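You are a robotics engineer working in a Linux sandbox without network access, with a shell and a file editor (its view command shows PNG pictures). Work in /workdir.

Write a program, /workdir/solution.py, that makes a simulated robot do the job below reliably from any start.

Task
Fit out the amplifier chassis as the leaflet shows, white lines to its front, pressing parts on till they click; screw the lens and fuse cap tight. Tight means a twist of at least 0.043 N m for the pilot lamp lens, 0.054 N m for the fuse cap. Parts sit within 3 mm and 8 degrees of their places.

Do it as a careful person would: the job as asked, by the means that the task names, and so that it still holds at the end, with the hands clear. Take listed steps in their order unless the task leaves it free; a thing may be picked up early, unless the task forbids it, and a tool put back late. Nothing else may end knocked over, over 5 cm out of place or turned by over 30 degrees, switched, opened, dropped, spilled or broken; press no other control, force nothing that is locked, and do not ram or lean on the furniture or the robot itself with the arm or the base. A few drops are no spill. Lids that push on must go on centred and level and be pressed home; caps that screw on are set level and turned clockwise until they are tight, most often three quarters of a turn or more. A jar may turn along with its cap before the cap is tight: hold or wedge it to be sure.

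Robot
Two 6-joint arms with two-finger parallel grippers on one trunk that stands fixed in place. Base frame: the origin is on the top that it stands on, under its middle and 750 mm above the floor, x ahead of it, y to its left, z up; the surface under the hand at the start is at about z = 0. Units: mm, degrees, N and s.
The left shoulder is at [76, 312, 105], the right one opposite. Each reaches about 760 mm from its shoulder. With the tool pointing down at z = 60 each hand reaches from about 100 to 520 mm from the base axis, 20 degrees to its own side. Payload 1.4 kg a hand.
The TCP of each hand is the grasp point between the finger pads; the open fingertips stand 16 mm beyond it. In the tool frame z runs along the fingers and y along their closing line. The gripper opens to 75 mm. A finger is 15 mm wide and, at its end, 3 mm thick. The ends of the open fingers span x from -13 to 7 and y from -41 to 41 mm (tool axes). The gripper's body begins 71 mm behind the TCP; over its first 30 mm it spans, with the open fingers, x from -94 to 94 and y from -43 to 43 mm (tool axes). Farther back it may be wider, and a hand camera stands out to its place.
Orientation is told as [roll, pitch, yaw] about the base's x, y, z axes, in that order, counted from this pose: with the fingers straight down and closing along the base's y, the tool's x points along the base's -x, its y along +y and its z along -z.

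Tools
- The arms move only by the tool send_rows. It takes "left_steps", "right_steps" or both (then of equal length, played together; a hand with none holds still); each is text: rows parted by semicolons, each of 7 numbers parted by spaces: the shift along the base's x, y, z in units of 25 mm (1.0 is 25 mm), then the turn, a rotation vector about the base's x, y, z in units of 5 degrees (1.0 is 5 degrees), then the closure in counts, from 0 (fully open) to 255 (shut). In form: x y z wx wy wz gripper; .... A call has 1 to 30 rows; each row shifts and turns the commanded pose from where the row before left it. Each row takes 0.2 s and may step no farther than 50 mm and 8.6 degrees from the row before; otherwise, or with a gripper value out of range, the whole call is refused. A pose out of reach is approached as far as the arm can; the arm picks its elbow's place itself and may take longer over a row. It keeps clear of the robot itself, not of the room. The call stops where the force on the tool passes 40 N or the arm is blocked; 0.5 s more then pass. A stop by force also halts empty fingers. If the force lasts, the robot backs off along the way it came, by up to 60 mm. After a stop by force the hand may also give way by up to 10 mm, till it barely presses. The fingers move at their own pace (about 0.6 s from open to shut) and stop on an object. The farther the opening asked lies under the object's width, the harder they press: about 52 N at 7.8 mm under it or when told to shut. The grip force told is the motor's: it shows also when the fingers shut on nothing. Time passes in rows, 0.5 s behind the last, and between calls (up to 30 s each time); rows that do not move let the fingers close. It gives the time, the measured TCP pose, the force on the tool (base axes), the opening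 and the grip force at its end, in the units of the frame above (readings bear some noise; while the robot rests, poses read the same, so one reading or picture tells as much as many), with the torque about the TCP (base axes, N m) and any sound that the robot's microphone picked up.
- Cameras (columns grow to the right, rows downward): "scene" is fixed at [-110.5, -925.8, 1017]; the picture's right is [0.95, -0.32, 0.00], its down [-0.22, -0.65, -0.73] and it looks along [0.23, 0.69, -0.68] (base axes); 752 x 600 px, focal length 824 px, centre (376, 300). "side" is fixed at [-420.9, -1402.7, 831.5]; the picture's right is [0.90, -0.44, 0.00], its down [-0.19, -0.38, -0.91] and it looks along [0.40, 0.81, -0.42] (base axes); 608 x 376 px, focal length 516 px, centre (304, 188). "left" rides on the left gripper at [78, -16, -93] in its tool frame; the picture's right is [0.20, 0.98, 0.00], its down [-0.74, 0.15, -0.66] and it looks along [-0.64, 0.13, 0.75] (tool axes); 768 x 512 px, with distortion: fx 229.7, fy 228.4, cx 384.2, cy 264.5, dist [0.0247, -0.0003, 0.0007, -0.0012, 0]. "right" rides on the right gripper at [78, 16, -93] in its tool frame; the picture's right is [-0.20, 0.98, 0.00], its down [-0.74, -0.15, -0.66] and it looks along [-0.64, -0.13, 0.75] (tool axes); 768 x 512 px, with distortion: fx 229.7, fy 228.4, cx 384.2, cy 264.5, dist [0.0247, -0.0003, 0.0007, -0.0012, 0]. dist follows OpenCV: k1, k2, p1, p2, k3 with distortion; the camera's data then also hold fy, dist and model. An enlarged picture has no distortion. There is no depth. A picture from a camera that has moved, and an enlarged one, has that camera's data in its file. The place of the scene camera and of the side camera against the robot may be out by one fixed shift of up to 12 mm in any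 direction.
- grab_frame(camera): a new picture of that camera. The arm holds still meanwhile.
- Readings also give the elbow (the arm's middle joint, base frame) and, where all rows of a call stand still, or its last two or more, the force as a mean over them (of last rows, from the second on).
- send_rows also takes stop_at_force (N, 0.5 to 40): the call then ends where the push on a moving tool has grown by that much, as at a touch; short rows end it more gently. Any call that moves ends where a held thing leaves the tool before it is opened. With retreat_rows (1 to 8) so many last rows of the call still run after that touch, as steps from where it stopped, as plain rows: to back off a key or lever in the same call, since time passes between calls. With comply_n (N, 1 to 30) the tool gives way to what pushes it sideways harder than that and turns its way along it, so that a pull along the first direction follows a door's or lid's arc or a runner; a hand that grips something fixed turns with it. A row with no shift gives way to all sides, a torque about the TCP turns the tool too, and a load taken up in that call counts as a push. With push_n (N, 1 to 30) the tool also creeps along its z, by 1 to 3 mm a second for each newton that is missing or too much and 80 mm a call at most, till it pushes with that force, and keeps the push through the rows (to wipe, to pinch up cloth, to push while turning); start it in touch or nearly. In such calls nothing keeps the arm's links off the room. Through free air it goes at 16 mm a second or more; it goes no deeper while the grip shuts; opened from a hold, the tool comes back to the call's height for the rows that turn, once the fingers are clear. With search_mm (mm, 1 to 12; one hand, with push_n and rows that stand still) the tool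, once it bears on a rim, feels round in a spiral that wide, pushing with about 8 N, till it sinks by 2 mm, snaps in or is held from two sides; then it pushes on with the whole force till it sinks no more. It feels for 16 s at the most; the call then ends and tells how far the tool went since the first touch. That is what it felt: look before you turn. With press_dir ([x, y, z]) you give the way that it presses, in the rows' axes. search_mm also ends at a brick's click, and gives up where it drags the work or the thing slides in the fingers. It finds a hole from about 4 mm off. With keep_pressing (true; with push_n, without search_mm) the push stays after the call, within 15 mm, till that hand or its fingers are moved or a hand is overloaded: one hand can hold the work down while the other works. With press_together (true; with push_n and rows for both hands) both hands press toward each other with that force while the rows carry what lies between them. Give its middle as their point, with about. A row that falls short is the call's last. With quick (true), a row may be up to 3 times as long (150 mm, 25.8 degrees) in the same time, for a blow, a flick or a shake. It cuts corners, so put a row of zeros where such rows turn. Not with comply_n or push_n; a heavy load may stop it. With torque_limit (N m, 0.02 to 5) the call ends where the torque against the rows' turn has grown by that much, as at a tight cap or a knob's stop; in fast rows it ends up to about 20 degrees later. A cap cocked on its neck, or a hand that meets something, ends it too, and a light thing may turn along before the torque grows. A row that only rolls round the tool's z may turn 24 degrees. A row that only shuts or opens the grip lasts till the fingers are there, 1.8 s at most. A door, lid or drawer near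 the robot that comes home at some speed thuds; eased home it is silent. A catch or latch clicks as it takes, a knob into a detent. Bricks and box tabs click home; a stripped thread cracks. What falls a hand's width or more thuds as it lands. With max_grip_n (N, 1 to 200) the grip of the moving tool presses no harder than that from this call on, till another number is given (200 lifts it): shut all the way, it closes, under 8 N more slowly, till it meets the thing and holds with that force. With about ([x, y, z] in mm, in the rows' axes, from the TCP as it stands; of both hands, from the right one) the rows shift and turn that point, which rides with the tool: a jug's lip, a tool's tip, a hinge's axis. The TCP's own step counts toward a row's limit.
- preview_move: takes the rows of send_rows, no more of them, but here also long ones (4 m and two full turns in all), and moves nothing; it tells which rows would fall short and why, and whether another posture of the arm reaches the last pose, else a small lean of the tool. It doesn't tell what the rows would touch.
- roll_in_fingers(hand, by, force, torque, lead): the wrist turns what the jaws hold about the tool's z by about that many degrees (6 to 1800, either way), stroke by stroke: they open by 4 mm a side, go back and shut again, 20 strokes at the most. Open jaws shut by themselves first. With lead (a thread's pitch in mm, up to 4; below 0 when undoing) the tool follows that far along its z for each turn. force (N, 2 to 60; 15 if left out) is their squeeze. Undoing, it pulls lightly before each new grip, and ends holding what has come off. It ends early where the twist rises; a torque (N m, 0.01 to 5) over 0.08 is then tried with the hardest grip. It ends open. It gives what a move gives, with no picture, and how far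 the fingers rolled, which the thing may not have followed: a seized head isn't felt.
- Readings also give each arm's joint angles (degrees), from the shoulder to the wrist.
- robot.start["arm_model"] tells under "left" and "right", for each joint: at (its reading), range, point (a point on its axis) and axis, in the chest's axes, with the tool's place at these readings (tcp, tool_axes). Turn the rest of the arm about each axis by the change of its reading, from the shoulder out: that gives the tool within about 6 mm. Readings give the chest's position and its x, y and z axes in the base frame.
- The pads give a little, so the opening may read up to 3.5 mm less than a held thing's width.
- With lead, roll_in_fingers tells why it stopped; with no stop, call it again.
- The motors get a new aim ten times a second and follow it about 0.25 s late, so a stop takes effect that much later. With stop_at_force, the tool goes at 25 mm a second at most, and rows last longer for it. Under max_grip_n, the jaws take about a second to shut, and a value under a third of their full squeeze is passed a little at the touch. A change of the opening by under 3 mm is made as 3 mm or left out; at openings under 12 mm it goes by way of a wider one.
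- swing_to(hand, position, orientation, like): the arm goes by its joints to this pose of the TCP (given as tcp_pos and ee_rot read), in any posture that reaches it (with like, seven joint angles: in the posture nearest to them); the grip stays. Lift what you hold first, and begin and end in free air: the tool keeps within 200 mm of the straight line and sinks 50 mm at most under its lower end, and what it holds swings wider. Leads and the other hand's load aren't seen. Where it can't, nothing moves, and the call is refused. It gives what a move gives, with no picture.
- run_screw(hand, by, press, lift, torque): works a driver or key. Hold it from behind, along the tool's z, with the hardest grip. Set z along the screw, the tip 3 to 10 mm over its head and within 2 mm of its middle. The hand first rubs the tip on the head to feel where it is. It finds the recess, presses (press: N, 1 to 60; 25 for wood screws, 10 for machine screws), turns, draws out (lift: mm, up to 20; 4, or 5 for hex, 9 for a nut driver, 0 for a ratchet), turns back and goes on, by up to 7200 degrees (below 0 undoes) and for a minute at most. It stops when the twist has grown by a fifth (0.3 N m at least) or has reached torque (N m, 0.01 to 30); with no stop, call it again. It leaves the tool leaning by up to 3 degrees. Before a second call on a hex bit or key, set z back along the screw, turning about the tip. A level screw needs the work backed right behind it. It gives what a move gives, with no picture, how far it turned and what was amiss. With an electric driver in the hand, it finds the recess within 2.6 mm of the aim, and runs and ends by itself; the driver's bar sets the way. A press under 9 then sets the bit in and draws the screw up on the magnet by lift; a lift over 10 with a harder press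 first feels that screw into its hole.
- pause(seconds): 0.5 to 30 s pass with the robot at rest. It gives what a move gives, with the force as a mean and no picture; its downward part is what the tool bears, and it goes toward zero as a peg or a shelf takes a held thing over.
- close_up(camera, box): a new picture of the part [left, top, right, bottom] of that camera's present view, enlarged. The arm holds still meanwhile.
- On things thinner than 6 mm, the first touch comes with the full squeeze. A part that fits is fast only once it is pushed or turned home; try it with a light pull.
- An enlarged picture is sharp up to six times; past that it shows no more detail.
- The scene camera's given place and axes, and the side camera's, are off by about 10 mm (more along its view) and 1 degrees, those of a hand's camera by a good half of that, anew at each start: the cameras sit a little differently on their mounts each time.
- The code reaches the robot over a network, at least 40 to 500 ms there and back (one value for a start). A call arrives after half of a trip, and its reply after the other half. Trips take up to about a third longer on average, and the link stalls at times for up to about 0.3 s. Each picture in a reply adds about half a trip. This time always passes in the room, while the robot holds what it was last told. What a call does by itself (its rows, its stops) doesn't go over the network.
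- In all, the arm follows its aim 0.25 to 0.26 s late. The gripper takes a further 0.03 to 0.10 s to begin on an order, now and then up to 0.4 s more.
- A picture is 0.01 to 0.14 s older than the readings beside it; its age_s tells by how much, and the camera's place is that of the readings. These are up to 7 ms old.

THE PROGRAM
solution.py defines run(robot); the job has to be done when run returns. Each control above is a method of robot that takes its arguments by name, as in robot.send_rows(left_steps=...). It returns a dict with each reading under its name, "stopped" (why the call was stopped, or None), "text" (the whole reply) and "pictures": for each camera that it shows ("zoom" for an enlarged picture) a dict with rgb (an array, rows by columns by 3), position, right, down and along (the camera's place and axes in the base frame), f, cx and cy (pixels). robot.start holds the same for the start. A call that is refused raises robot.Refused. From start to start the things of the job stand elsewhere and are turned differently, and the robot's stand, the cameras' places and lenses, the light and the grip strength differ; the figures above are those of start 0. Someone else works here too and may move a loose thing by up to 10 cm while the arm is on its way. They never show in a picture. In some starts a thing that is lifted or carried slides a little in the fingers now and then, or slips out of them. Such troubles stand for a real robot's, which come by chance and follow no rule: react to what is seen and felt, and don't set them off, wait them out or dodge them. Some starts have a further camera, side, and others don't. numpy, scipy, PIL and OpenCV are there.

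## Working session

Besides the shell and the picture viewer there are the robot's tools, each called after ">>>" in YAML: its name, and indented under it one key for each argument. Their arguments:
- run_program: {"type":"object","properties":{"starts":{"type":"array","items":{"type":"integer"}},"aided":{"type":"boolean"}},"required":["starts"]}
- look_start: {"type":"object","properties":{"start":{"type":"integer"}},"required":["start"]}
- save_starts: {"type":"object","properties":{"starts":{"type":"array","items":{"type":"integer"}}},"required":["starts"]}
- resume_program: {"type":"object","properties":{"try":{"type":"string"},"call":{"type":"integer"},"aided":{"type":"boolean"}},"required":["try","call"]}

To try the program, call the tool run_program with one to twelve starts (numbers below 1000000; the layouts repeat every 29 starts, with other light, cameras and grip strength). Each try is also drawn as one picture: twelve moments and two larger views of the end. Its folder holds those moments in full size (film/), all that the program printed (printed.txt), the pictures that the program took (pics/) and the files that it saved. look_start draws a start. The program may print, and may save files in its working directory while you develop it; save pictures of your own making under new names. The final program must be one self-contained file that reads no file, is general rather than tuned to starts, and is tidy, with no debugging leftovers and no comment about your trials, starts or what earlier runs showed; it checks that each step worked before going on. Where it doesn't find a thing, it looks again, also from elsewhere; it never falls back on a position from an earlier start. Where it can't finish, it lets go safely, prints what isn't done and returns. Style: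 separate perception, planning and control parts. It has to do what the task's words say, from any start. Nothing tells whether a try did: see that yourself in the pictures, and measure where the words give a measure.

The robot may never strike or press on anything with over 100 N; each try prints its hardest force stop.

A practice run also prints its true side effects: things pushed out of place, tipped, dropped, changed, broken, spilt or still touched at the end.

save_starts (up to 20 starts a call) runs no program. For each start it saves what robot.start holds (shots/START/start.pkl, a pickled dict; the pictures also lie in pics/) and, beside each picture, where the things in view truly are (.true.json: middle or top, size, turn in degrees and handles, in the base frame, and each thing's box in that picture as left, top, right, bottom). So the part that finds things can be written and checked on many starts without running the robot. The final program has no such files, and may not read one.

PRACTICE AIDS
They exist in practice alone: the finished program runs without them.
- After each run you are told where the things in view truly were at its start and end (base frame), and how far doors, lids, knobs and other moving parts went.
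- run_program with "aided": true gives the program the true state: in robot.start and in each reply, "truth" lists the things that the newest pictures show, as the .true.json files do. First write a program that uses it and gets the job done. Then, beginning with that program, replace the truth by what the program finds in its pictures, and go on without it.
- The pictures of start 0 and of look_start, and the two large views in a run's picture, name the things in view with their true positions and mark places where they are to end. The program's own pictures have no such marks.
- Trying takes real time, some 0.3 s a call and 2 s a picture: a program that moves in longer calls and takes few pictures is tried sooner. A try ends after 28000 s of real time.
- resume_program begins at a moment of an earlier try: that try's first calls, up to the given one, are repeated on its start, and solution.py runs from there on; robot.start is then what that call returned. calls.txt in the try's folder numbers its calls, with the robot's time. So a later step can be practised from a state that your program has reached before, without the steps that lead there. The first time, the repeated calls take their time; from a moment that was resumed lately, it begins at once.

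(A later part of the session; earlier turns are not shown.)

```bash
cd /workdir; cat src/g_moves.py
```

```text
# ======================================================================================
# Planning: the next move for a part. It goes to its seat if one hold suits both ends. Else it
# is stood upright where a hand can take it from above, or first laid down where that can be done.
# All costs are in the same units, of which one more move costs MOVE.
# ======================================================================================

MOVE = 12.0
ROLL = 9.0  # how far a part may roll when it is laid down
PROMISING = 10.0  # the cost up to which a nudge is better than a cramped grip
SPINS = np.arange(0, 360, 15)
TURNS = np.array([pose(rot(EZ * angle)) for angle in SPINS])
SUMS = (np.arange(len(SPINS))[:, None] + np.arange(len(SPINS))) % len(SPINS)


def grips_at(spin, lean, height, deep, aside):
    """Poses of the tool in a part's frame: it leans from the part's axis, and the axis at this
    height passes so deep beyond the TCP and so far aside from it."""
    grips = np.tile(np.eye(4), (len(spin), 1, 1))
    grips[:, :3, :3] = Rotation.from_euler("ZY", np.column_stack([spin, lean]), degrees=True).as_matrix() @ TOOL_DOWN
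    grips[:, :3, 3] = np.outer(height, EZ) + np.einsum("nij,nj->ni", grips[:, :3, :3], np.column_stack([1 + 0 * deep, aside, -deep]))
    return grips


def end_grips_at(spin, lean, height, deep, aside):
    """Like grips_at, but the fingers close along the axis, one way round or the other by the sign of lean."""
    grips = np.tile(np.eye(4), (len(spin), 1, 1))
    grips[:, :3, :3] = Rotation.from_euler("ZX", np.column_stack([spin, np.where(lean > 0, 90, -90)]), degrees=True).as_matrix()
    grips[:, :3, 3] = np.outer(height, EZ) + np.einsum("nij,nj->ni", grips[:, :3, :3], np.column_stack([1 + aside, 0 * deep, -deep]))
    return grips


def on_fingertips(lean, facing, place):
    """Poses of the tool, leaning about x and y and facing round z, with the lowest point of its closed fingertips at a place."""
    tools = np.tile(np.eye(4), (len(place), 1, 1))
    turns = Rotation.from_rotvec(lean @ [EX, EY], degrees=True) * Rotation.from_rotvec(np.outer(facing, EZ), degrees=True)
    tools[:, :3, :3] = turns.as_matrix() @ TOOL_DOWN
    tips = np.array([(x, y, 16.0) for x in (-8, 7) for y in (-3, 3)]) @ tools[:, :3, :3].transpose(0, 2, 1)
    low = np.exp(-2 * (tips[..., 2:] - tips[..., 2:].min(1, keepdims=True)))
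    tools[:, :3, 3] = place - (tips * low).sum(1) / low.sum(1)
    return tools


class Holds:
    """Ways to hold a kind of part, short of a turn round its axis.

    For each: the tool's pose in the part's frame, how far it leans from the axis, the gap, the width
    that the fingers have to pass, and a cost, which is infinite if the pads would not bear."""

    def __init__(self, kind, grips):
        heights = np.arange(0.25, kind.length, 0.5)
        x, _, z = np.einsum("nji,nhj->inh", grips[:, :3, :3], np.outer(heights, EZ) - grips[:, None, :3, 3])
        radii, nearby = (kind.girth(heights) * ((z < 16 + spare) & (x < 7 + spare) & (x > finger_edge(z) - spare)) for spare in (0, 4.0))
        touched = (radii > radii.max(1, keepdims=True) - 0.5) & (radii > 0)
        count = np.maximum(touched.sum(1), 1)
        deep = np.where(touched, z, 16).min(1)
        endwise = np.abs(grips[:, 2, 1]) > 0.7
        self.grips, self.gaps = grips, np.where(endwise, kind.length, 2 * radii.max(1))
        self.widths = np.where(endwise, kind.length, 2 * kind.radius)
        self.leans = np.round(np.degrees(np.arccos(np.clip(-grips[:, 2, 2], -1, 1))))
        self.costs = 60 / np.minimum(count, 50) + 5 * (self.gaps < 1.4 * kind.radius) + 4 * (2 * nearby.max(1) > self.gaps + 1)
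        self.costs += (self.leans > 30) * (np.abs(touched @ heights / count - kind.length / 2) / 25 + 0.15 * np.maximum(deep - 6, 0))
        self.costs[(count < 8) | (z.min(1) < -48) | (deep > 13.2) | (np.where(touched, z, -99).max(1) < 4)] = np.inf
        self.costs[endwise] = 20 / np.maximum(np.min([7 - x, x - finger_edge(z), 16 - z], 0)[endwise, 0], 0.1)


@functools.lru_cache(maxsize=None)
def usual_grips(kind):
    rows = []
    for lean in [0] + [sign * lean for lean in (12, 25, 40, 50, 57, 66, 78, 90, 105, 120, 135) for sign in (1, -1)]:
        step = 7.0 if kind.length > 35 else 3.0 if abs(lean) > 30 else 1.5
        rows += [(0, lean, height, deep, 0) for height in np.arange(kind.length - 2, 2, -step) for deep in (11, 6.5)[:1 + (abs(lean) > 30)]]
    grips = grips_at(*np.array(rows).T)
    return grips[np.isfinite(Holds(kind, grips).costs)]


def way_back(kind, grip):
    """How far the tool has to draw back from a grip for its fingertips to be well off the part."""
    if angle_between(grip[:3, 2], -EZ) > 30:
        return 38.0
    return kind.length - grip[2, 3] + 16 + 8


class Move:
    """An arm takes a part with the tool at grip, in the part's frame, and brings it to the pose place.

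    With a stroke, the closed fingertips only nudge the part, by going through these shifts."""

    def __init__(self, cost, arm=None, part=None, grip=None, gap=0.0, opening=0.0, place=None, stroke=None):
        self.cost, self.arm, self.part, self.grip, self.stroke = cost, arm, part, grip, stroke
        self.gap, self.opening, self.place, self.seated = gap, opening, place, False

    def tool_at_end(self, held):
        """The tool's pose that brings the part to its place, if the part has the pose held in the tool frame."""
        R = self.place[:3, :3]
        if not (self.seated and self.part.kind.line):
            comes = (self.place @ self.grip @ held)[:3, :3]
            R = align(comes[:, 2], R[:, 2]) @ comes
        return pose(R, self.place[:3, 3]) @ inv(held)


def cheapest(moves):
    return min(moves, key=lambda move: move.cost, default=Move(np.inf))


class Planner:
    """Plans for one part and its seat. rooms holds what each arm has to keep clear of.

    whim spreads the costs at random, so that a move that has failed need not be chosen again."""

    def __init__(self, rooms, ground, part, seat, whim, spare=12.0):
        self.rooms, self.ground, self.part, self.seat, self.kind = rooms, ground, part, seat, part.kind
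        self.spare, self.whim = spare, whim
        self.holds, self.takes = Holds(part.kind, usual_grips(part.kind)), {}
        straight = np.flatnonzero(self.holds.leans <= (0 if seat.lead else 12 if seat.pressed else 25 if part.tilt < 30 else 66))
        self.fits = {arm: self._fits(arm, straight) for arm in rooms}
        self.least_fit = min(fit.min(initial=3 * MOVE) for _, fit in self.fits.values())

    def room_for_hand(self, arm, tools, width):
        """For poses of the open hand: how far the joints keep from their limits, and the hand from the room."""
        joints, room = arm.model.rough_joints(tools), self.rooms[arm]
        margin = arm.kinematics.margin(joints)
        groups = hand_groups(round(width + self.spare * (width > 0)), round(width - 1), arm.kinematics.sign_of_side)
        clear = np.full(margin.shape, -99.0)
        clear[margin > 0] = room.least_distance(tools[margin > 0], groups, 6.0)
        T, points = tools[clear > -3], arm.kinematics.wrist_points(joints[clear > -3])
        wrist = room.distances((points @ T[:, :3, :3].transpose(0, 2, 1) + T[:, None, :3, 3]).reshape(-1, 3)).min(1).reshape(-1, 4)
        clear[clear > -3] = np.minimum(clear[clear > -3], wrist.min(1) - LINK_RADIUS - 6)
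        return margin, clear

    @staticmethod
    def _strain_of(arm, tools, margin, clear):
        stretch = np.maximum(np.linalg.norm(tools[:, :2, 3] - arm.foot[:2], axis=1) - 380, 0)
        ease = 0.25 * np.maximum(13 - margin, 0) + (stretch / 60) ** 2 + np.maximum(stretch - 160, 0) / 5
        return 3 / (np.abs(clear) + 0.7) - 0.45 + ease + np.arccos(np.clip(-tools[:, 2, 2], -1, 1))

    def _strain(self, arm, tools, width, among):
        """The cost of having the open hand at each of these poses; infinite where it cannot be."""
        tools, strain = tools[among], np.full(among.shape, np.inf)
        margin, clear = self.room_for_hand(arm, tools, width)
        strain[among] = np.where((margin > 5) & (clear > 0.7), self._strain_of(arm, tools, margin, clear), np.inf)
        return strain

    def _table(self, arm, T, chosen, rise=25.0):
        """The costs of the chosen holds (rows) at each turn (columns) on the part at a pose.

        The hand also has to rise from there and to draw back along its fingers."""
        tools, width = T @ TURNS @ self.holds.grips[chosen, None], self.holds.widths[chosen].max(initial=0)
        back, raised = tools.copy(), tools.copy()
        back[..., 3] -= tools[..., 2] * np.array([way_back(self.kind, grip) for grip in self.holds.grips[chosen]])[:, None, None]
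        raised[..., 2, 3] += rise
        margin = np.minimum(*[arm.kinematics.margin(arm.model.rough_joints(poses)) for poses in (back, raised)])
        table = self._strain(arm, tools, width, margin > 4) + 0.2 * np.maximum(9 - margin, 0)
        return table + 0.3 * self._strain(arm, back, width, np.isfinite(table)) + self.whim * RANDOM.random(table.shape)

    def _fits(self, arm, chosen):
        """The holds with which an arm can seat the part, and their costs."""
        seat = self.seat
        table = self._table(arm, seat.pose(seat.home), chosen, seat.clear + 7 - seat.home)
        table += (self.holds.costs + self.holds.leans / 8)[chosen, None]
        if seat.lead:
            beside = [[np.roll(np.isfinite(table), way * step, 1) for step in range(1, 17)] for way in (1, -1)]
            sweep = 15 * np.cumprod(beside, 1).sum((0, 1))
            table += np.where(sweep < 60, np.inf, 1200 / np.maximum(sweep, 1) - 5)
        elif self.kind.pins[0] and self.kind.line:
            table += 1.5 * (np.abs(wrap(SPINS - 180)) > 50)
        best = np.argsort(table.min(1))[:10]
        best = best[np.isfinite(table[best].min(1))]
        return chosen[best], table[best]

    def _misgivings(self, arm, tools):
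        """The cost of poses that are like those in which an arm has failed to get the part."""
        costs = np.zeros(tools.shape[:-2])
        for T in [T for name, T in self.part.failures if name == arm.name]:
            apart = np.linalg.norm(tools[..., :3, 3] - T[:3, 3], axis=-1) / 30
            turned_away = np.linalg.norm(tools[..., :3, :3] - T[:3, :3], axis=(-2, -1))
            costs += 5 * np.exp(-apart ** 2 - turned_away ** 2)
        return costs

    def _takes(self, arm):
        """The costs of all holds on the part where it is."""
        if arm not in self.takes:
            table = self._table(arm, self.part.T, np.arange(len(self.holds.costs))) + self.holds.costs[:, None]
            self.takes[arm] = table + self._misgivings(arm, self.part.T @ TURNS @ self.holds.grips[:, None])
        return self.takes[arm]

    def take_only_by(self, offers):
        """Lets the part be taken by these (arm, grip, cost) alone."""
        first = len(self.holds.grips)
        self.holds = Holds(self.kind, np.array([*self.holds.grips] + [grip for _, grip, _ in offers]))
        self.takes = {arm: np.full((len(self.holds.grips), len(SPINS)), np.inf) for arm in self.rooms}
        for row, (arm, _, cost) in enumerate(offers, first):
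            self.takes[arm][row, 0] = cost
        return self

    def reach_in(self, endwise):
        """For a part that none of the usual holds can get at: seeks the clearest grips between and beside them,
        or those from end to end."""
        length = self.kind.length
        grips_for, width, heights = (end_grips_at, length, [length / 2] * 2) if endwise else (grips_at, 2 * self.kind.radius, (2, length - 2))
        low, high = vec(-180, -135, heights[0], 8, -4), vec(180, 135, heights[1], 13, 4)
        offers = []
        for arm in self.rooms if width + self.spare <= OPEN else ():
            guesses = RANDOM.uniform(low, high, (1500 if endwise else 12000, 5))
            for step in range(7):
                grips = grips_for(*guesses.T)
                tools = self.part.T @ grips
                margin, clear = self.room_for_hand(arm, tools, width)
                back = np.minimum(*self.room_for_hand(arm, tools @ pose(p=-30 * EZ), width)) if step else margin
                costs = -3 * np.minimum(np.minimum(clear, margin - 6), back - 3) + self._misgivings(arm, tools)
                costs += Holds(self.kind, grips).costs if step else 0
                best = np.argsort(costs)[:40 if step else 150]
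                found = [(arm, grips[i], costs[i] + 18) for i in best[:6] if clear[i] > -0.5 and min(margin[i], back[i]) > 0]
                spread = RANDOM.normal(size=(500, 5)) * (8, 8, 4, 1.5, 1.5) * 0.7 ** step
                guesses = np.concatenate([guesses[best], np.clip(guesses[RANDOM.choice(best, 500)] + spread, low, high)])
            offers += found
        return self.take_only_by(offers)

    def _move(self, arm, chosen, table, T, future):
        """The best move to the pose T, or to a turn of it, with the future costs of each turn."""
        if not len(chosen):
            return Move(np.inf)
        total = self._takes(arm)[chosen, :, None] + table[:, SUMS] + future
        row, spin, turn = np.unravel_index(total.argmin(), total.shape)
        hold = chosen[row]
        return Move(total.min(), arm, self.part, TURNS[spin] @ self.holds.grips[hold], self.holds.gaps[hold],
                    self.holds.widths[hold] + self.spare, T @ TURNS[turn])

    def _best_takes(self, arm, count):
        """The cheapest holds on the part where it is, of as many different leans as may be."""
        costs, leans = self._takes(arm).min(1), self.holds.leans
        rank = costs + 0.5 * np.sum((leans == leans[:, None]) & (costs < costs[:, None]), 1)
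        best = np.argsort(rank)[:count]
        return best[np.isfinite(costs[best])]

    def to_seat(self):
        if self.part.line_hidden:
            return Move(np.inf)
        turns = np.where(SPINS == 0, 0.0, np.inf if self.kind.line else 0.0)
        move = cheapest(self._move(arm, *self.fits[arm], self.seat.pose(self.seat.home), turns) for arm in self.rooms)
        move.seated = True
        return move

    def _onward(self, spot):
        """For the part upright at a spot, at each turn: the cost of getting it to its seat from there."""
        costs = np.full(len(SPINS), self.least_fit + 2 * MOVE + norm(spot - self.seat.place) / 25)
        for arm, (chosen, fit) in self.fits.items():
            if len(chosen):
                table = self._table(arm, pose(p=spot), chosen)
                costs = np.minimum(costs, (fit[:, :, None] + table[:, SUMS]).min((0, 1)))
        if not self.kind.line:
            return np.full(len(SPINS), MOVE + costs.min())
        return MOVE + ndimage.gaussian_filter1d(costs, 1 if self.part.line_seen else 2.5, mode="wrap")

    def _spots(self, arm, size, count, along=0 * EX):
        """Free, flat places of this radius in an arm's reach, drawn out both ways along a vector.

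        The best come first, each with a cost."""
        spots = np.stack(np.meshgrid(np.arange(-170, 131, 15.0), np.arange(-500, 521, 15.0), [0.0]), -1).reshape(-1, 3)
        spots[:, 2] = self.ground.under(spots)
        ends = [0 * along, along, -along] if along.any() else [along]
        around = self.ground.under(spots[:, None] + np.array([end + (size + 4) * level(a) for end in ends for a in range(0, 360, 30)]))
        spots = spots[np.all(around == spots[:, 2:], 1) & np.isin(spots[:, 2], (0, MAT_TOP, CHASSIS_TOP))]
        out = np.linalg.norm(spots - arm.foot, axis=1)
        spots = spots[(out > 150) & (out < 480)]
        room = self.rooms[arm]
        beside = np.array([s.T[2, 3] + s.half[2] for s in room.solids]) > spots[:, 2:] + 1
        free = np.min([np.where(beside, room.distances(spots + end + 12 * EZ), np.inf).min(1) for end in ends], 0) - size
        costs = 0.05 * np.maximum(35 - free, 0) + 1.2 * (spots[:, 2] == 0) + 4 * (spots[:, 2] == CHASSIS_TOP)
        costs += np.linalg.norm(spots - self.part.middle, axis=1) / 250 + np.linalg.norm(spots - self.seat.place, axis=1) / 400
        picked = []
        for i in np.argsort(costs)[free[np.argsort(costs)] > 9]:
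            if len(picked) < count and all(norm(spots[i] - spot) > 40 for spot, _ in picked):
                picked.append((spots[i], costs[i]))
        return picked

    def upright(self):
        best = Move(np.inf)
        for arm in self.rooms:
            chosen = self._best_takes(arm, 28)
            least = self._takes(arm).min() + MOVE + self.least_fit
            for spot, cost in self._spots(arm, self.kind.radius, 50) if len(chosen) else []:
                if np.isfinite(best.cost) and cost + least > best.cost - 0.8:
                    break
                table = self._table(arm, pose(p=spot), chosen)
                if np.isfinite(table).any():
                    best = cheapest([best, self._move(arm, chosen, table, pose(p=spot), self._onward(spot) + cost)])
        return best

    def _raisings(self, arm):
        """The holds with which an arm can best stand the part up, and the costs of that."""
        holds = self.holds
        leaning = np.flatnonzero((holds.leans >= 50) & (holds.leans <= 57))
        leaning = leaning[np.argsort(holds.costs[leaning])][:24]
        costs = [self._table(arm, pose(p=spot), leaning).min(1) + cost for spot, cost in self._spots(arm, self.kind.radius, 20)]
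        costs = np.min(costs, 0, initial=2 * MOVE) + holds.costs[leaning]
        best = np.argsort(costs)[:8]
        return leaning[best], costs[best]

    def laid_down(self):
        """The best move that leaves the part lying in a new way, so that an arm can stand it up even if it rolls."""
        kind, best = self.kind, Move(np.inf)
        raisings = {arm: self._raisings(arm) for arm in self.rooms}
        for arm, angle in itertools.product(self.rooms, range(0, 360, 30)):
            chosen, along = self._best_takes(arm, 12), level(angle) * (kind.length - kind.radius) / 2
            for spot, cost in self._spots(arm, kind.radius + ROLL / 2, 12, along) if len(chosen) else []:
                axis = unit(level(angle) - kind.droop * EZ)
                T = placed(kind, spot - self.ground.gap(kind, spot[None], axis[None])[0] * EZ, axis, EZ).T
                if any(pose_gap(T, was)[0] < 30 and angle_between(along, was[:3, 2]) < 25 for was in self.part.history + [self.part.T]):
                    continue
                move = self._move(arm, chosen, self._table(arm, T, chosen), T, 2.5 * MOVE + cost)
                if move.cost < best.cost - 2:
                    rolled = [shifted(T, aside * level(angle + 90)) for aside in (-ROLL, ROLL)]
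                    move.cost += min([2 * MOVE] + [max((self._table(raiser, at, holds).min(1) + costs).min() for at in rolled)
                                                   for raiser, (holds, costs) in raisings.items()])
                    best = cheapest([best, move])
        return best

    def _room_to_grip(self, T):
        """How well the open hand keeps clear in the clearest few of the usual holds on the part at a pose."""
        tools = T @ TURNS @ self.holds.grips[:, None]
        found = [self.room_for_hand(arm, tools, 2 * self.kind.radius) for arm in self.rooms]
        return np.sort([np.minimum(margin - 8, clear) for margin, clear in found], None)[-12:].mean()

    def _way_to_room(self, way):
        """How far the lying part had best go along a way, and a cost, which is under zero if a hand can get at it there."""
        part, room = self.part, next(iter(self.rooms.values()))
        beside = np.array([s.T[2, 3] + s.half[2] for s in room.solids]) > part.middle[2] - self.kind.radius / 2
        balls, shifts, options = part.balls(), (0, 5, 10, 17, 25, 35, 46), [(np.inf, 0)]
        gaps = [(room.distances(balls[:, :3] + far * way)[:, beside] - balls[:, 3:]).min(0) for far in shifts]
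        for far, gap in zip(shifts[1:], gaps[1:]):
            if np.any(gap < np.minimum(gaps[0], 0) - 1.5) or options[-1][0] < -9:
                break
            fall = max(self.ground.gap(self.kind, part.middle[None] + far * way, part.axis[None])[0], 0)
            again = any(norm(part.middle + far * way - start) < 6 for start, _ in part.nudges)
            options.append((far / 8 + 15 * again - 5 * min(self._room_to_grip(shifted(part.T, far * way - fall * EZ)), 3.5), far))
        return min(options)

    def _strokes(self, way, far):
        """Strokes along a way, over the lying part or from behind it.

        For each: where it starts, how far it bears down, how far it is to go in touch with the part,
        how much of that the part follows, and a cost."""
        part, length = self.part, self.kind.length
        lengthwise, low = abs(way @ part.axis) > 0.7, -0.4 * self.kind.radius * EZ
        if lengthwise:
            yield part.middle - (length / 2 + 10) * way + low, 0.0, far + 2, 1.0, 2.0
        for share in (0.08, 0.3, 0.55, 0.8, 0.9):
            at, radius, aside = part.at(share * length), float(self.kind.girth(share * length)), abs(share - 0.55)
            if radius > 0.7 * self.kind.radius and lengthwise:
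                yield at + radius * EZ, 4.5, far + 8, 0.75, 5 + 12 * aside
            elif radius > 0.7 * self.kind.radius:
                yield at + radius * EZ, 4.5, min(2 * far, 1.2 * radius + 4) + 8, 0.4, 12 * aside
            if not lengthwise:
                yield at - (radius + 10) * way + low, 0.0, far + 2, 1 - aside, 3 + 12 * aside

    def _try_strokes(self, arm, tools, reaches, way, bear):
        """For strokes from these poses: their strain, by how much they lack room, and how far they go in touch."""
        def ahead(far):
            poses = tools.copy()
            poses[:, :3, 3] += np.outer(far, way)
            return poses

        body, fingers = Room(self.part.solids()), hand_groups(0, 0, arm.kinematics.sign_of_side)
        stations = (tools @ pose(p=-38 * EZ), tools, ahead(reaches / 2), ahead(reaches))
        margin, clear = np.min([self.room_for_hand(arm, poses, 0) for poses in stations], 0)
        apart = body.least_distance(tools, fingers, 25.0)
        strain, spare = self._strain_of(arm, tools, margin, np.maximum(clear, 1.5)), np.minimum(margin - 5, clear + 0.5)
        if bear:
            return strain, np.maximum(-np.minimum(spare, apart + 5), 0), reaches
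        sunk = -body.least_distance(ahead(apart + 5), fingers, 25.0)
        lack = np.maximum(-np.min([spare, apart - 1.5, sunk - 3.3], 0), 0)
        return strain + 0.1 * np.maximum(7 - apart, 0), lack, reaches - apart - 5 + sunk

    def _nudge(self, arm, way, start, bear, wanted, follows):
        """The best way for an arm to make a stroke, or as much of it as there is room for.

        A guess holds the tool's lean and heading, where the stroke starts and how far along the way it ends."""
        scatter = vec(12, 12, 20, *[4 * (bear == 0)] * 3, wanted / 2)
        guesses = RANDOM.uniform(vec(-50, -50, -180, *start, 0), vec(50, 50, 180, *start, 12), (1000, 7))
        for step in range(25):
            tools, offsets = on_fingertips(guesses[:, :2], guesses[:, 2], guesses[:, 3:6]), guesses[:, 3:6] - start
            reaches = guesses[:, 6] - offsets @ way
            strain, lack, touch = self._try_strokes(arm, tools, reaches, way, bear)
            costs = 1.5 * strain + 20 * np.abs(1 - touch / wanted) + 0.02 * np.sum(np.cross(offsets, way) ** 2, 1)
            costs += self._misgivings(arm, tools) + self.whim * RANDOM.random(len(tools))
            best = np.argsort(costs + (3 + 4 * lack) * lack + 2 * np.clip(8 - touch, 0, None))[:30]
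            found = [i for i in best if lack[i] < 0.3 and follows * touch[i] > 4]
            if lack.min() > max(8 - step, 1) or found and costs[found[0]] < 3 + step / 2:
                break
            jolts = RANDOM.normal(size=(400, 7)) * scatter * RANDOM.uniform(0.05, 1, (400, 1)) * (RANDOM.random((400, 7)) < 0.6)
            guesses = np.concatenate([guesses[best], guesses[RANDOM.choice(best, 400)] + jolts])
        if not found:
            return Move(np.inf)
        i, down, end = found[0], -bear * EZ, (reaches[found[0]] + 3) * way
        stroke = [3 * EZ, down, down, down, end + down, end + down, end + 10 * EZ] if bear else [0 * EZ, end, end, end, 0 * EZ]
        return Move(costs[i], arm, self.part, inv(self.part.T) @ tools[i], place=shifted(self.part.T, follows * touch[i] * way), stroke=stroke)

    def _frees(self, move):
        """Whether a hand can at least just get at the part where a move leaves it."""
        planner = Planner(self.rooms, self.ground, Part(self.kind, move.place), self.seat, 0.0).reach_in(False)
        return any(np.isfinite(table).any() for table in planner.takes.values())

    def _nudges(self, limit):
        """For each way that a lying part may go, the best stroke of the closed fingertips, if it costs less than a limit."""
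        part = self.part
        for angle in (90, -90, 0, 180) if part.tilt > 70 and len(part.nudges) < 10 else ():
            way, best = level(heading(part.axis) + angle), Move(limit)
            future, far = self._way_to_room(way)
            future += sum(6 + 8 * (way @ blocked > 0.8) for blocked in part.blocked_ways)
            for (*stroke, cost), arm in itertools.product(sorted(self._strokes(way, far), key=lambda s: s[-1]), self.rooms):
                if future + cost + 3 < best.cost:
                    move = self._nudge(arm, way, *stroke)
                    move.cost += future + cost
                    best = cheapest([best, move])
            if best.arm:
                yield best

    def nudged_free(self):
        """The best nudge toward where a hand can well get at the part."""
        return cheapest(self._nudges(PROMISING))

    def nudged_anyhow(self):
        """The best nudge that is left: if may be to where a hand can just get at the part, else one that does no harm.

        A cramped stroke is easily overlooked, so it is sought more than once."""
        room, moves, harmless = self._room_to_grip(self.part.T), [], []
        for _ in range(4):
            found = list(self._nudges(np.inf))
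            freeing = [move for move in found if self._frees(move)]
            if freeing or not found:
                return cheapest(freeing or harmless or moves)
            moves += found
            harmless += [move for move in found if self._room_to_grip(move.place) > room - 0.1]
        return cheapest(harmless or moves)


def next_move(planners, steps=(Planner.to_seat, Planner.upright, Planner.laid_down)):
    """The best move of the first sort that any of these planners finds."""
    for step in steps:
        move = cheapest(step(planner) for planner in planners)
        if np.isfinite(move.cost):
            return move
    return None
```

```bash
cd /workdir; sed -n 1,85p src/a3_parts.py; sed -n 118,140p src/a3_parts.py; sed -n 86,240p src/h_arm.py
```

```text
# ======================================================================================
# The parts. Each is round about its own z, which starts at its foot; its x points to its
# white line, if it has one.
# ======================================================================================


class Kind:
    """outline: (height, radius, material) corners from the middle of the foot round to the middle of the top.

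    glass: the clear bulb's ends and radius.
    line: the white line's two ends as (height, radius), how far from its middle it is white and where
    it no longer is, and its contrast.
    bar: the stretch of that line on the top: its height, the radius of its middle, and half the length and
    width within which its edges are sought.
    droop: the slope of its axis as it lies."""

    def __init__(self, name, count, outline, glass=None, line=None, droop=0.0, bar=None):
        self.name, self.count, self.outline, self.glass = name, count, outline, glass
        self.line, self.bar, self.droop = line, bar, droop
        self.length = outline[-1][0]
        self.radius = max([r for _, r, _ in outline] + [glass[2] if glass else 0.0])
        self.pins = max([(0.0, 0.0)] + [(h, r) for h, r, material in outline if material == "pins"])

    def girth(self, heights):
        """The radius that fingers would meet at these heights."""
        steps = [h + 1e-3 * i for i, (h, _, _) in enumerate(self.outline)]
        radii = np.interp(heights, steps, [r for _, r, _ in self.outline], 0, 0)
        if self.glass:
            radii = np.where((heights > self.glass[0]) & (heights < self.glass[1]), self.glass[2], radii)
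        return radii


def octal_tube(name, count, base, top):
    outline = [(0, 9.5, "pins"), (12, 9.5, "pins"), (12, 16, base), (32.5, 16, base), (32.5, 8.5, base),
               (36, 8.5, "anode"), (36, 13.1, "mica"), (37, 13.1, "mica"), (37, 8.5, "mica"), (top - 13.4, 8.5, "anode"),
               (top - 8, 8.5, "glass"), (top - 8, 14.2, "mirror"), (top - 4, 12, "mirror"), (top, 0, "mirror")]
    return Kind(name, count, outline, (32.5, top - 8, 14.2), ((15, 16.2), (28, 16.2), 0.85, 3.0, 1.0), 1.8 / (top - 40.5))


def knob(name, count, colour):
    outline = [(0, 3.3, "hole"), (0, 11.35, colour), (2.5, 11.35, colour), (2.5, 9.25, colour), (16.5, 9.25, colour),
               (18.1, 8.25, colour), (18.1, 0, colour)]
    return Kind(name, count, outline, line=((18.5, 1), (18.5, 7.6), 0.6, 1.56, 0.7), droop=0.15, bar=(18.5, 4.3, 3.0, 1.8))


POWER = octal_tube("power tube", 2, "black", 76.7)
RECTIFIER = octal_tube("rectifier", 1, "red", 86.2)
CAPACITOR = Kind("capacitor", 1, [(0, 9.5, "pins"), (12, 9.5, "pins"), (12, 16, "black"), (65.4, 16, "blue"),
                                  (65.4, 14.4, "blue"), (67.4, 14.4, "metal"), (67.4, 0, "metal")],
                 line=((18, 16.1), (60.5, 16.1), 0.85, 3.0, 1.3), bar=(67.6, 7.8, 4.0, 3.2))
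PREAMP = Kind("preamp tube", 3, [(0, 6, "pins"), (7.5, 6, "pins"), (11.3, 6.2, "glass"), (11.3, 9.1, "mica"), (12.3, 9.1, "mica"),
                                 (12.3, 6.2, "mica"), (42.7, 6.2, "anode"), (48.2, 6.2, "glass"), (48.2, 10.1, "mirror"),
                                 (52.1, 8.7, "mirror"), (54.1, 3, "mirror"), (56.6, 0, "mirror")], (7.5, 48.2, 10.1))
SHIELD = Kind("shield", 3, [(0, 13.1, "black"), (61.5, 13.1, "steel"), (63, 12.9, "metal"),
                            (63, 4.5, "metal"), (63, 0, "hole")])
FUSE = Kind("fuse", 1, [(0, 3.1, "mirror"), (7, 3.1, "mirror"), (25, 3, "cream"), (32, 3.1, "mirror"), (32, 0, "mirror")])
LENS = Kind("pilot lamp lens", 1, [(0, 9.6, "mirror"), (8, 9.6, "mirror"), (8, 7.6, "metal"), (12.2, 6.4, "amber"),
                                   (15, 4, "amber"), (15, 0, "amber")])
CAP = Kind("fuse cap", 1, [(0, 7, "hole"), (0, 10.3, "black"), (23, 10.3, "black"), (25, 9.3, "black"), (25, 0, "black")])
BLACK_KNOB = knob("black knob", 3, "black")
RED_KNOB = knob("red knob", 2, "red")
KINDS = [POWER, RECTIFIER, CAPACITOR, PREAMP, SHIELD, FUSE, LENS, CAP, BLACK_KNOB, RED_KNOB]


class Part:
    """A part at a pose. line_seen: its x truly points to its white line, rather than to where that is likely."""

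    def __init__(self, kind, T, score=0.0):
        self.kind, self.T, self.score = kind, T, score
        self.line_seen, self.line_hidden, self.fitted = False, False, False
        self.history = []  # the poses that it has been taken from
        self.failures = []  # each arm's name and pose that have failed to get it
        self.nudges = []  # from where and which way it has been nudged
        self.likeness, self.doubts = 1.0, 0  # how well it has shown at best, and how often it has not been there
        self.vouched = False  # it has just been found in the same place from two sides

    @property
    def axis(self):
        return self.T[:3, 2]

    @property
    def tilt(self):
        return angle_between(self.axis, EZ)


# ======================================================================================
# The job, in the leaflet's order
# ======================================================================================


class Seat:
    """Where a part goes. The heights are those of the part's foot: clear of everything, on each rim
    that it has to slip past, and home. It is then pressed, screwed (by this lead a turn) or just left."""

    def __init__(self, name, kind, place, clear, rims, home, pressed=False, lead=0.0):
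        self.name, self.kind, self.place = name, kind, place * (1, 1, 0)
        self.clear, self.rims, self.home, self.pressed, self.lead = clear, rims, home, pressed, lead

    def pose(self, height):
        """The part's pose at a height, with its white line to the front."""
        return pose(rot(180 * EZ), self.place + height * EZ)


def seats_in_order():
    octal = zip(("first power socket", "second power socket", "rectifier socket", "capacitor socket"),
                (POWER, POWER, RECTIFIER, CAPACITOR), OCTAL_SOCKETS)
        return self.kinematics.margin(self.model.joints(T, self.play)) > margin

    def posture(self, T):
        if not self.reaches(T):
            raise Setback(f"a pose is out of the {self.name} arm's reach")
        return self.model.joints(T, self.play)

    def _row(self, A, B):
        step = np.concatenate([(B[:3, 3] - A[:3, 3]) / 25.0, rotvec(B[:3, :3] @ A[:3, :3].T) / 5.0])
        return " ".join(f"{v:.4f}" for v in step) + f" {self.closure}"

    def _send(self, aims, **options):
        """Steps through these aims, given as the motors read them; gives why it has not got there, if so."""
        for first in range(0, len(aims), 30):
            poses = [self.aim] + aims[first:first + 30]
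            rows = "; ".join(self._row(A, B) for A, B in zip(poses, poses[1:]))
            try:
                self._note(self.robot.send_rows(**{f"{self.name}_steps": rows}, **options))
            except self.robot.Refused as refusal:
                raise Setback(f"a move was refused: {refusal}")
            stopped = self.reply["stopped"]
            self.aim = self.read if stopped else poses[-1]
            if self.part and (stopped or self.gap < 0.5 * self.held_gap):
                self._note(self.robot.pause(seconds=0.5))
                if self.gap < 0.5 * self.held_gap:
                    raise Setback(f"the {self.part.kind.name} has left the fingers")
            if stopped or "out of reach" in self.reply["text"]:
                return stopped or "a pose is out of its reach"
        return None

    def _send_all(self, aims, **options):
        stopped = self._send(aims, **options)
        if stopped:
            raise Setback(f"the {self.name} arm was stopped: {stopped}")

    def follow(self, path, stride=42.0):
        """Goes through a path of postures in free air, slowing down at its corners."""
        aims, self.aim = [], self.read
        for a, b in zip(path, path[1:]):
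            fine = [self.kinematics.forward(q) for q in np.linspace(a, b, 17)]
            gaps = np.array([pose_gap(A, B) for A, B in zip(fine, fine[1:])]).max(0) * 16
            count = math.ceil(max(gaps[0] / stride, gaps[1] / 8.2, 0.01))
            pace = np.concatenate([[0.35], np.ones(count - 1), [0.45, 0.2]])
            aims += [self.kinematics.forward(a + (b - a) * share) for share in np.cumsum(pace) / pace.sum()]
            self._note_swing(b)
        self._send_all(aims)
        if pose_gap(self.read, self.aim)[0] > 22:
            raise Setback(f"the {self.name} arm is held up")

    def _pressing(self, q, force, outward=0.0):
        """The joints to aim for, so that the held part's foot, stopped at a posture, presses down."""
        kinematics = self.kinematics
        return np.clip(kinematics.pressing(q, self.held[:3, 3], force, outward), kinematics.low + 1, kinematics.high - 1)

    def _aims(self, poses, stride, force=0.0):
        """The aims along straight lines through true poses, at most a stride apart."""
        aims = [self.aim]
        for q in map(self.posture, poses):
            A, B = aims[-1], self.kinematics.forward(self._pressing(q, force) if force else q)
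            distance, angle = pose_gap(A, B)
            count = math.ceil(max(distance / stride, angle / 8.4, 0.01))
            aims += [blend(A, B, (i + 1) / count) for i in range(count)]
        return aims[1:]

    def glide(self, *poses, stride=8.0):
        self._send_all(self._aims(poses, stride))

    def pull(self, T):
        """Aims for a pose that the held part may keep the hand from; False if it is cut short."""
        return not self._send(self._aims([T], 4.0))

    def rub(self, poses, force):
        """Draws the held part's foot over a surface with this force, or more where the arm is stiff,
        and ends bearing on it a little harder."""
        q, forward = self.posture(poses[-1]), self.kinematics.forward
        give = max(forward(q)[2, 3] - forward(self._pressing(q, 1.0))[2, 3], 0.7)
        self._send_all(self._aims(poses, 9.0, force * max(1, 2 / give)) + [forward(self._pressing(q, max(5, 7 / give)))])

    def close_in(self, T, last=8.0):
        """Goes straight to a pose, and makes up for its lag before the last stretch; gives whether nothing held it up."""
        near = blend(T, self.tool, min(last / (pose_gap(T, self.tool)[0] + 1e-6), 0.6))
        for goal, within in ((near, 12.0), (T, 6.0)):
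            self.aim = self.read
            self.glide(goal)
            if pose_gap(self.tool, goal)[0] > within:
                return False
        self.settle(T, 1.6, 2)
        return pose_gap(self.tool, T)[0] < 4

    def twist(self, poses, torque):
        """Turns through true poses; gives whether this much torque has stopped it."""
        stopped = self._send(self._aims(poses, 12.0), torque_limit=torque)
        if stopped and "torque" not in stopped:
            raise Setback(f"the {self.name} arm was stopped: {stopped}")
        return bool(stopped)

    def settle(self, T, within=0.8, tries=3):
        """Corrects what the soft joints leave over; only for use in free air."""
        for _ in range(tries):
            if max(pose_gap(self.tool, T)) < within:
                break
            self.aim = self.read
            self.glide(T, stride=6.0)

    def press(self, q, force):
        """Presses the held part's foot down on what has stopped it at a posture; False if it is cut short.

        Close to its own stand the arm also presses a little outward, since it may not aim into the stand."""
        start = self.kinematics.inverse(self.aim)
        goal = self._pressing(q, force, 0.1 * (norm((self.part.middle - self.foot)[:2]) < 175))
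        count = math.ceil(np.abs(goal - start).max() / 0.8 + 0.01)
        return not self._send([self.kinematics.forward(step) for step in np.linspace(start, goal, count + 1)[1:]])

    def set_gap(self, gap, force=200):
        self.closure = closure_for(gap)
        self._send([self.aim], max_grip_n=force)

    def grip(self, part, force):
        """Closes the fingers on a part, which comes to lie midway between them."""
        self.set_gap(0, force)
        held = Part(part.kind, inv(self.tool) @ part.T)
        if abs(held.axis[1]) > 0.7:
            touch, R = held.middle, align(held.axis, held.axis * EY)
        else:
            touch, R = held.at((10 * EZ - held.at(0)) @ held.axis), align(held.axis, held.axis * (1, 0, 1))
        self.held = pose(R @ held.T[:3, :3], touch * (1, 0, 1) + R @ (held.at(0) - touch))
        self.part, self.held_gap = part, self.gap

    def release(self, gap, gently=False):
        """Opens the fingers; gently, they first let the part come to rest between them."""
        self.part = None
        if gently:
            self.set_gap(self.gap + 4.5)
        self.set_gap(gap)

    def picture(self, box=None):
        """A picture from the hand's camera, or an enlarged part of it, with the lens's true pose."""
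        if box is None:
            reply = self.robot.grab_frame(camera=self.name)
        else:
            reply = self.robot.close_up(camera=self.name, box=[int(round(b)) for b in box])
        view = View(reply["pictures"]["zoom" if box is not None else self.name])
        camera = shifted(view.T, -self.camera_shift)
        if box is None:  # the arm may have crept on since its last reading
            self._note_pose(camera @ inv(self.lens))
        view.shot = Shot(self.q, self.play, inv(self.read) @ camera)
        view.past_fingers = view.shot.lens[:3, :3].T @ vec(1.0, 0.0, 0.62)
        view.T, view.gap = self.model.camera(view.shot), self.gap
        return view
```

```bash
cd /workdir && md5sum solution.py bak/solution_v18.py && wc -l src/*.py && ls runs 2>/dev/null | tail -5; ls
```

```text
b04b5d07d6b57c9713c66ede2e86ba14  solution.py
b04b5d07d6b57c9713c66ede2e86ba14  bak/solution_v18.py
   227 src/a1_geometry.py
   155 src/a2_bench.py
   148 src/a3_parts.py
    68 src/b_view.py
   387 src/c_register.py
   201 src/d_scan.py
   333 src/e_find.py
   191 src/f_paths.py
   445 src/g_moves.py
   234 src/h_arm.py
   275 src/i_cell.py
   428 src/j_job.py
  3092 total
043_start919
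043_start920
043_start921
043_start922
043_start923
b.sh
bak
dev
exp
l.sh
pics
runs
shots
solution.py
src
start0
v
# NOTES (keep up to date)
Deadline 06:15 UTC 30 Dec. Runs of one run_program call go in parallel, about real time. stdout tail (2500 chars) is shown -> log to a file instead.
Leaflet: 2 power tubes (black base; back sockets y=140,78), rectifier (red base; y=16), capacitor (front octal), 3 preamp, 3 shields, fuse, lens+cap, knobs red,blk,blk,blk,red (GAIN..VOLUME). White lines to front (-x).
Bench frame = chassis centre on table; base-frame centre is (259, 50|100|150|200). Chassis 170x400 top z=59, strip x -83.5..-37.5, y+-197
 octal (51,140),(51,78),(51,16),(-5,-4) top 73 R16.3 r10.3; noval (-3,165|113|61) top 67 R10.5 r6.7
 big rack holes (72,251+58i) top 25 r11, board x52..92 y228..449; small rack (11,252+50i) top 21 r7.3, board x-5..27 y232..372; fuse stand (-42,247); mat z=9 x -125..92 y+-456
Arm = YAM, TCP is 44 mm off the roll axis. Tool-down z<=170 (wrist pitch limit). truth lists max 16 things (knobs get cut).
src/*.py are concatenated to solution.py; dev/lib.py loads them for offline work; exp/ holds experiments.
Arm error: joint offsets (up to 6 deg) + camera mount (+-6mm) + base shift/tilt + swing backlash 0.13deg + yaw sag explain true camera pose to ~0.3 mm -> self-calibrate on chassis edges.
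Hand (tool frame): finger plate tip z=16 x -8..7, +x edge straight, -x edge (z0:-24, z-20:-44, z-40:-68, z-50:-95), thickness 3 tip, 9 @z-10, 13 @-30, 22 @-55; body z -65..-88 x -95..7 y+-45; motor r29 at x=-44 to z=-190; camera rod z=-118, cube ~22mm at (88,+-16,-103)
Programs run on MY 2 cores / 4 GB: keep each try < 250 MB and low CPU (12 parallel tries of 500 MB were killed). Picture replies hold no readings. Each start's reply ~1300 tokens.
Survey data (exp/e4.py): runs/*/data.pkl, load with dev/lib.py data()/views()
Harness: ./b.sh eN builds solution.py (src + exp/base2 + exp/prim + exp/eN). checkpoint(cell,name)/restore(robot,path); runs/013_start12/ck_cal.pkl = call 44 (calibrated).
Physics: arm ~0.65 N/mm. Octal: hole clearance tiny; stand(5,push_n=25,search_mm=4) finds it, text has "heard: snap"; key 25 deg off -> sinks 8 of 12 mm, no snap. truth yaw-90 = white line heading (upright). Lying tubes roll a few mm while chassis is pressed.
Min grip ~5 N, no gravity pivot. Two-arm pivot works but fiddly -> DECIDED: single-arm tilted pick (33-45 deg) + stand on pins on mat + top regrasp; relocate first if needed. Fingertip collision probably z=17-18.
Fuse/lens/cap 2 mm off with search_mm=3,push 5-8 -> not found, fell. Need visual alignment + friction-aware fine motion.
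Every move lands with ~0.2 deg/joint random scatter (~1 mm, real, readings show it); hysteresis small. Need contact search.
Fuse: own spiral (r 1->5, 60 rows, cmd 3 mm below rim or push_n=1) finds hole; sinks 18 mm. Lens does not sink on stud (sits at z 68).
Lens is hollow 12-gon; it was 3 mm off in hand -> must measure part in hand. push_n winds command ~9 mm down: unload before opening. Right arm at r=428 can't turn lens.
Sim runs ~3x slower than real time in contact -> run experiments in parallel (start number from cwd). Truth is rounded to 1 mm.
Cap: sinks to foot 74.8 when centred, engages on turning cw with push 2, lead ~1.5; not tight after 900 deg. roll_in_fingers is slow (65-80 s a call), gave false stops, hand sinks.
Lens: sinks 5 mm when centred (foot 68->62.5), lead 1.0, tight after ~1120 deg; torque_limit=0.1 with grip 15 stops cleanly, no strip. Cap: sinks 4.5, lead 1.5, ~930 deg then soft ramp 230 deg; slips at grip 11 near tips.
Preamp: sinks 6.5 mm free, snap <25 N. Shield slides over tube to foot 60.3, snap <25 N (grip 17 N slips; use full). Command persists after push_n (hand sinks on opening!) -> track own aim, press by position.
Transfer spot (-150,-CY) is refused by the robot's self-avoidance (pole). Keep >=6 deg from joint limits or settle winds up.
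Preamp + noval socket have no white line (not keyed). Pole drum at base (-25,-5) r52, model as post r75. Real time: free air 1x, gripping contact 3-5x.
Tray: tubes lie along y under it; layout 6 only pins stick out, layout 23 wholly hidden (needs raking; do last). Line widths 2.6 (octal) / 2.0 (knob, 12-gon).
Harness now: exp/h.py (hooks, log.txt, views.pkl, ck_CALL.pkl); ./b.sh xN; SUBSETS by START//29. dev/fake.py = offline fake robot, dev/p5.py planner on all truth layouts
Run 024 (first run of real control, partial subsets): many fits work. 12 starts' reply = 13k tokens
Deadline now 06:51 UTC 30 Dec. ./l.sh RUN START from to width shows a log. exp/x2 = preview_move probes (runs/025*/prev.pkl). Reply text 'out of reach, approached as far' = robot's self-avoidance
```

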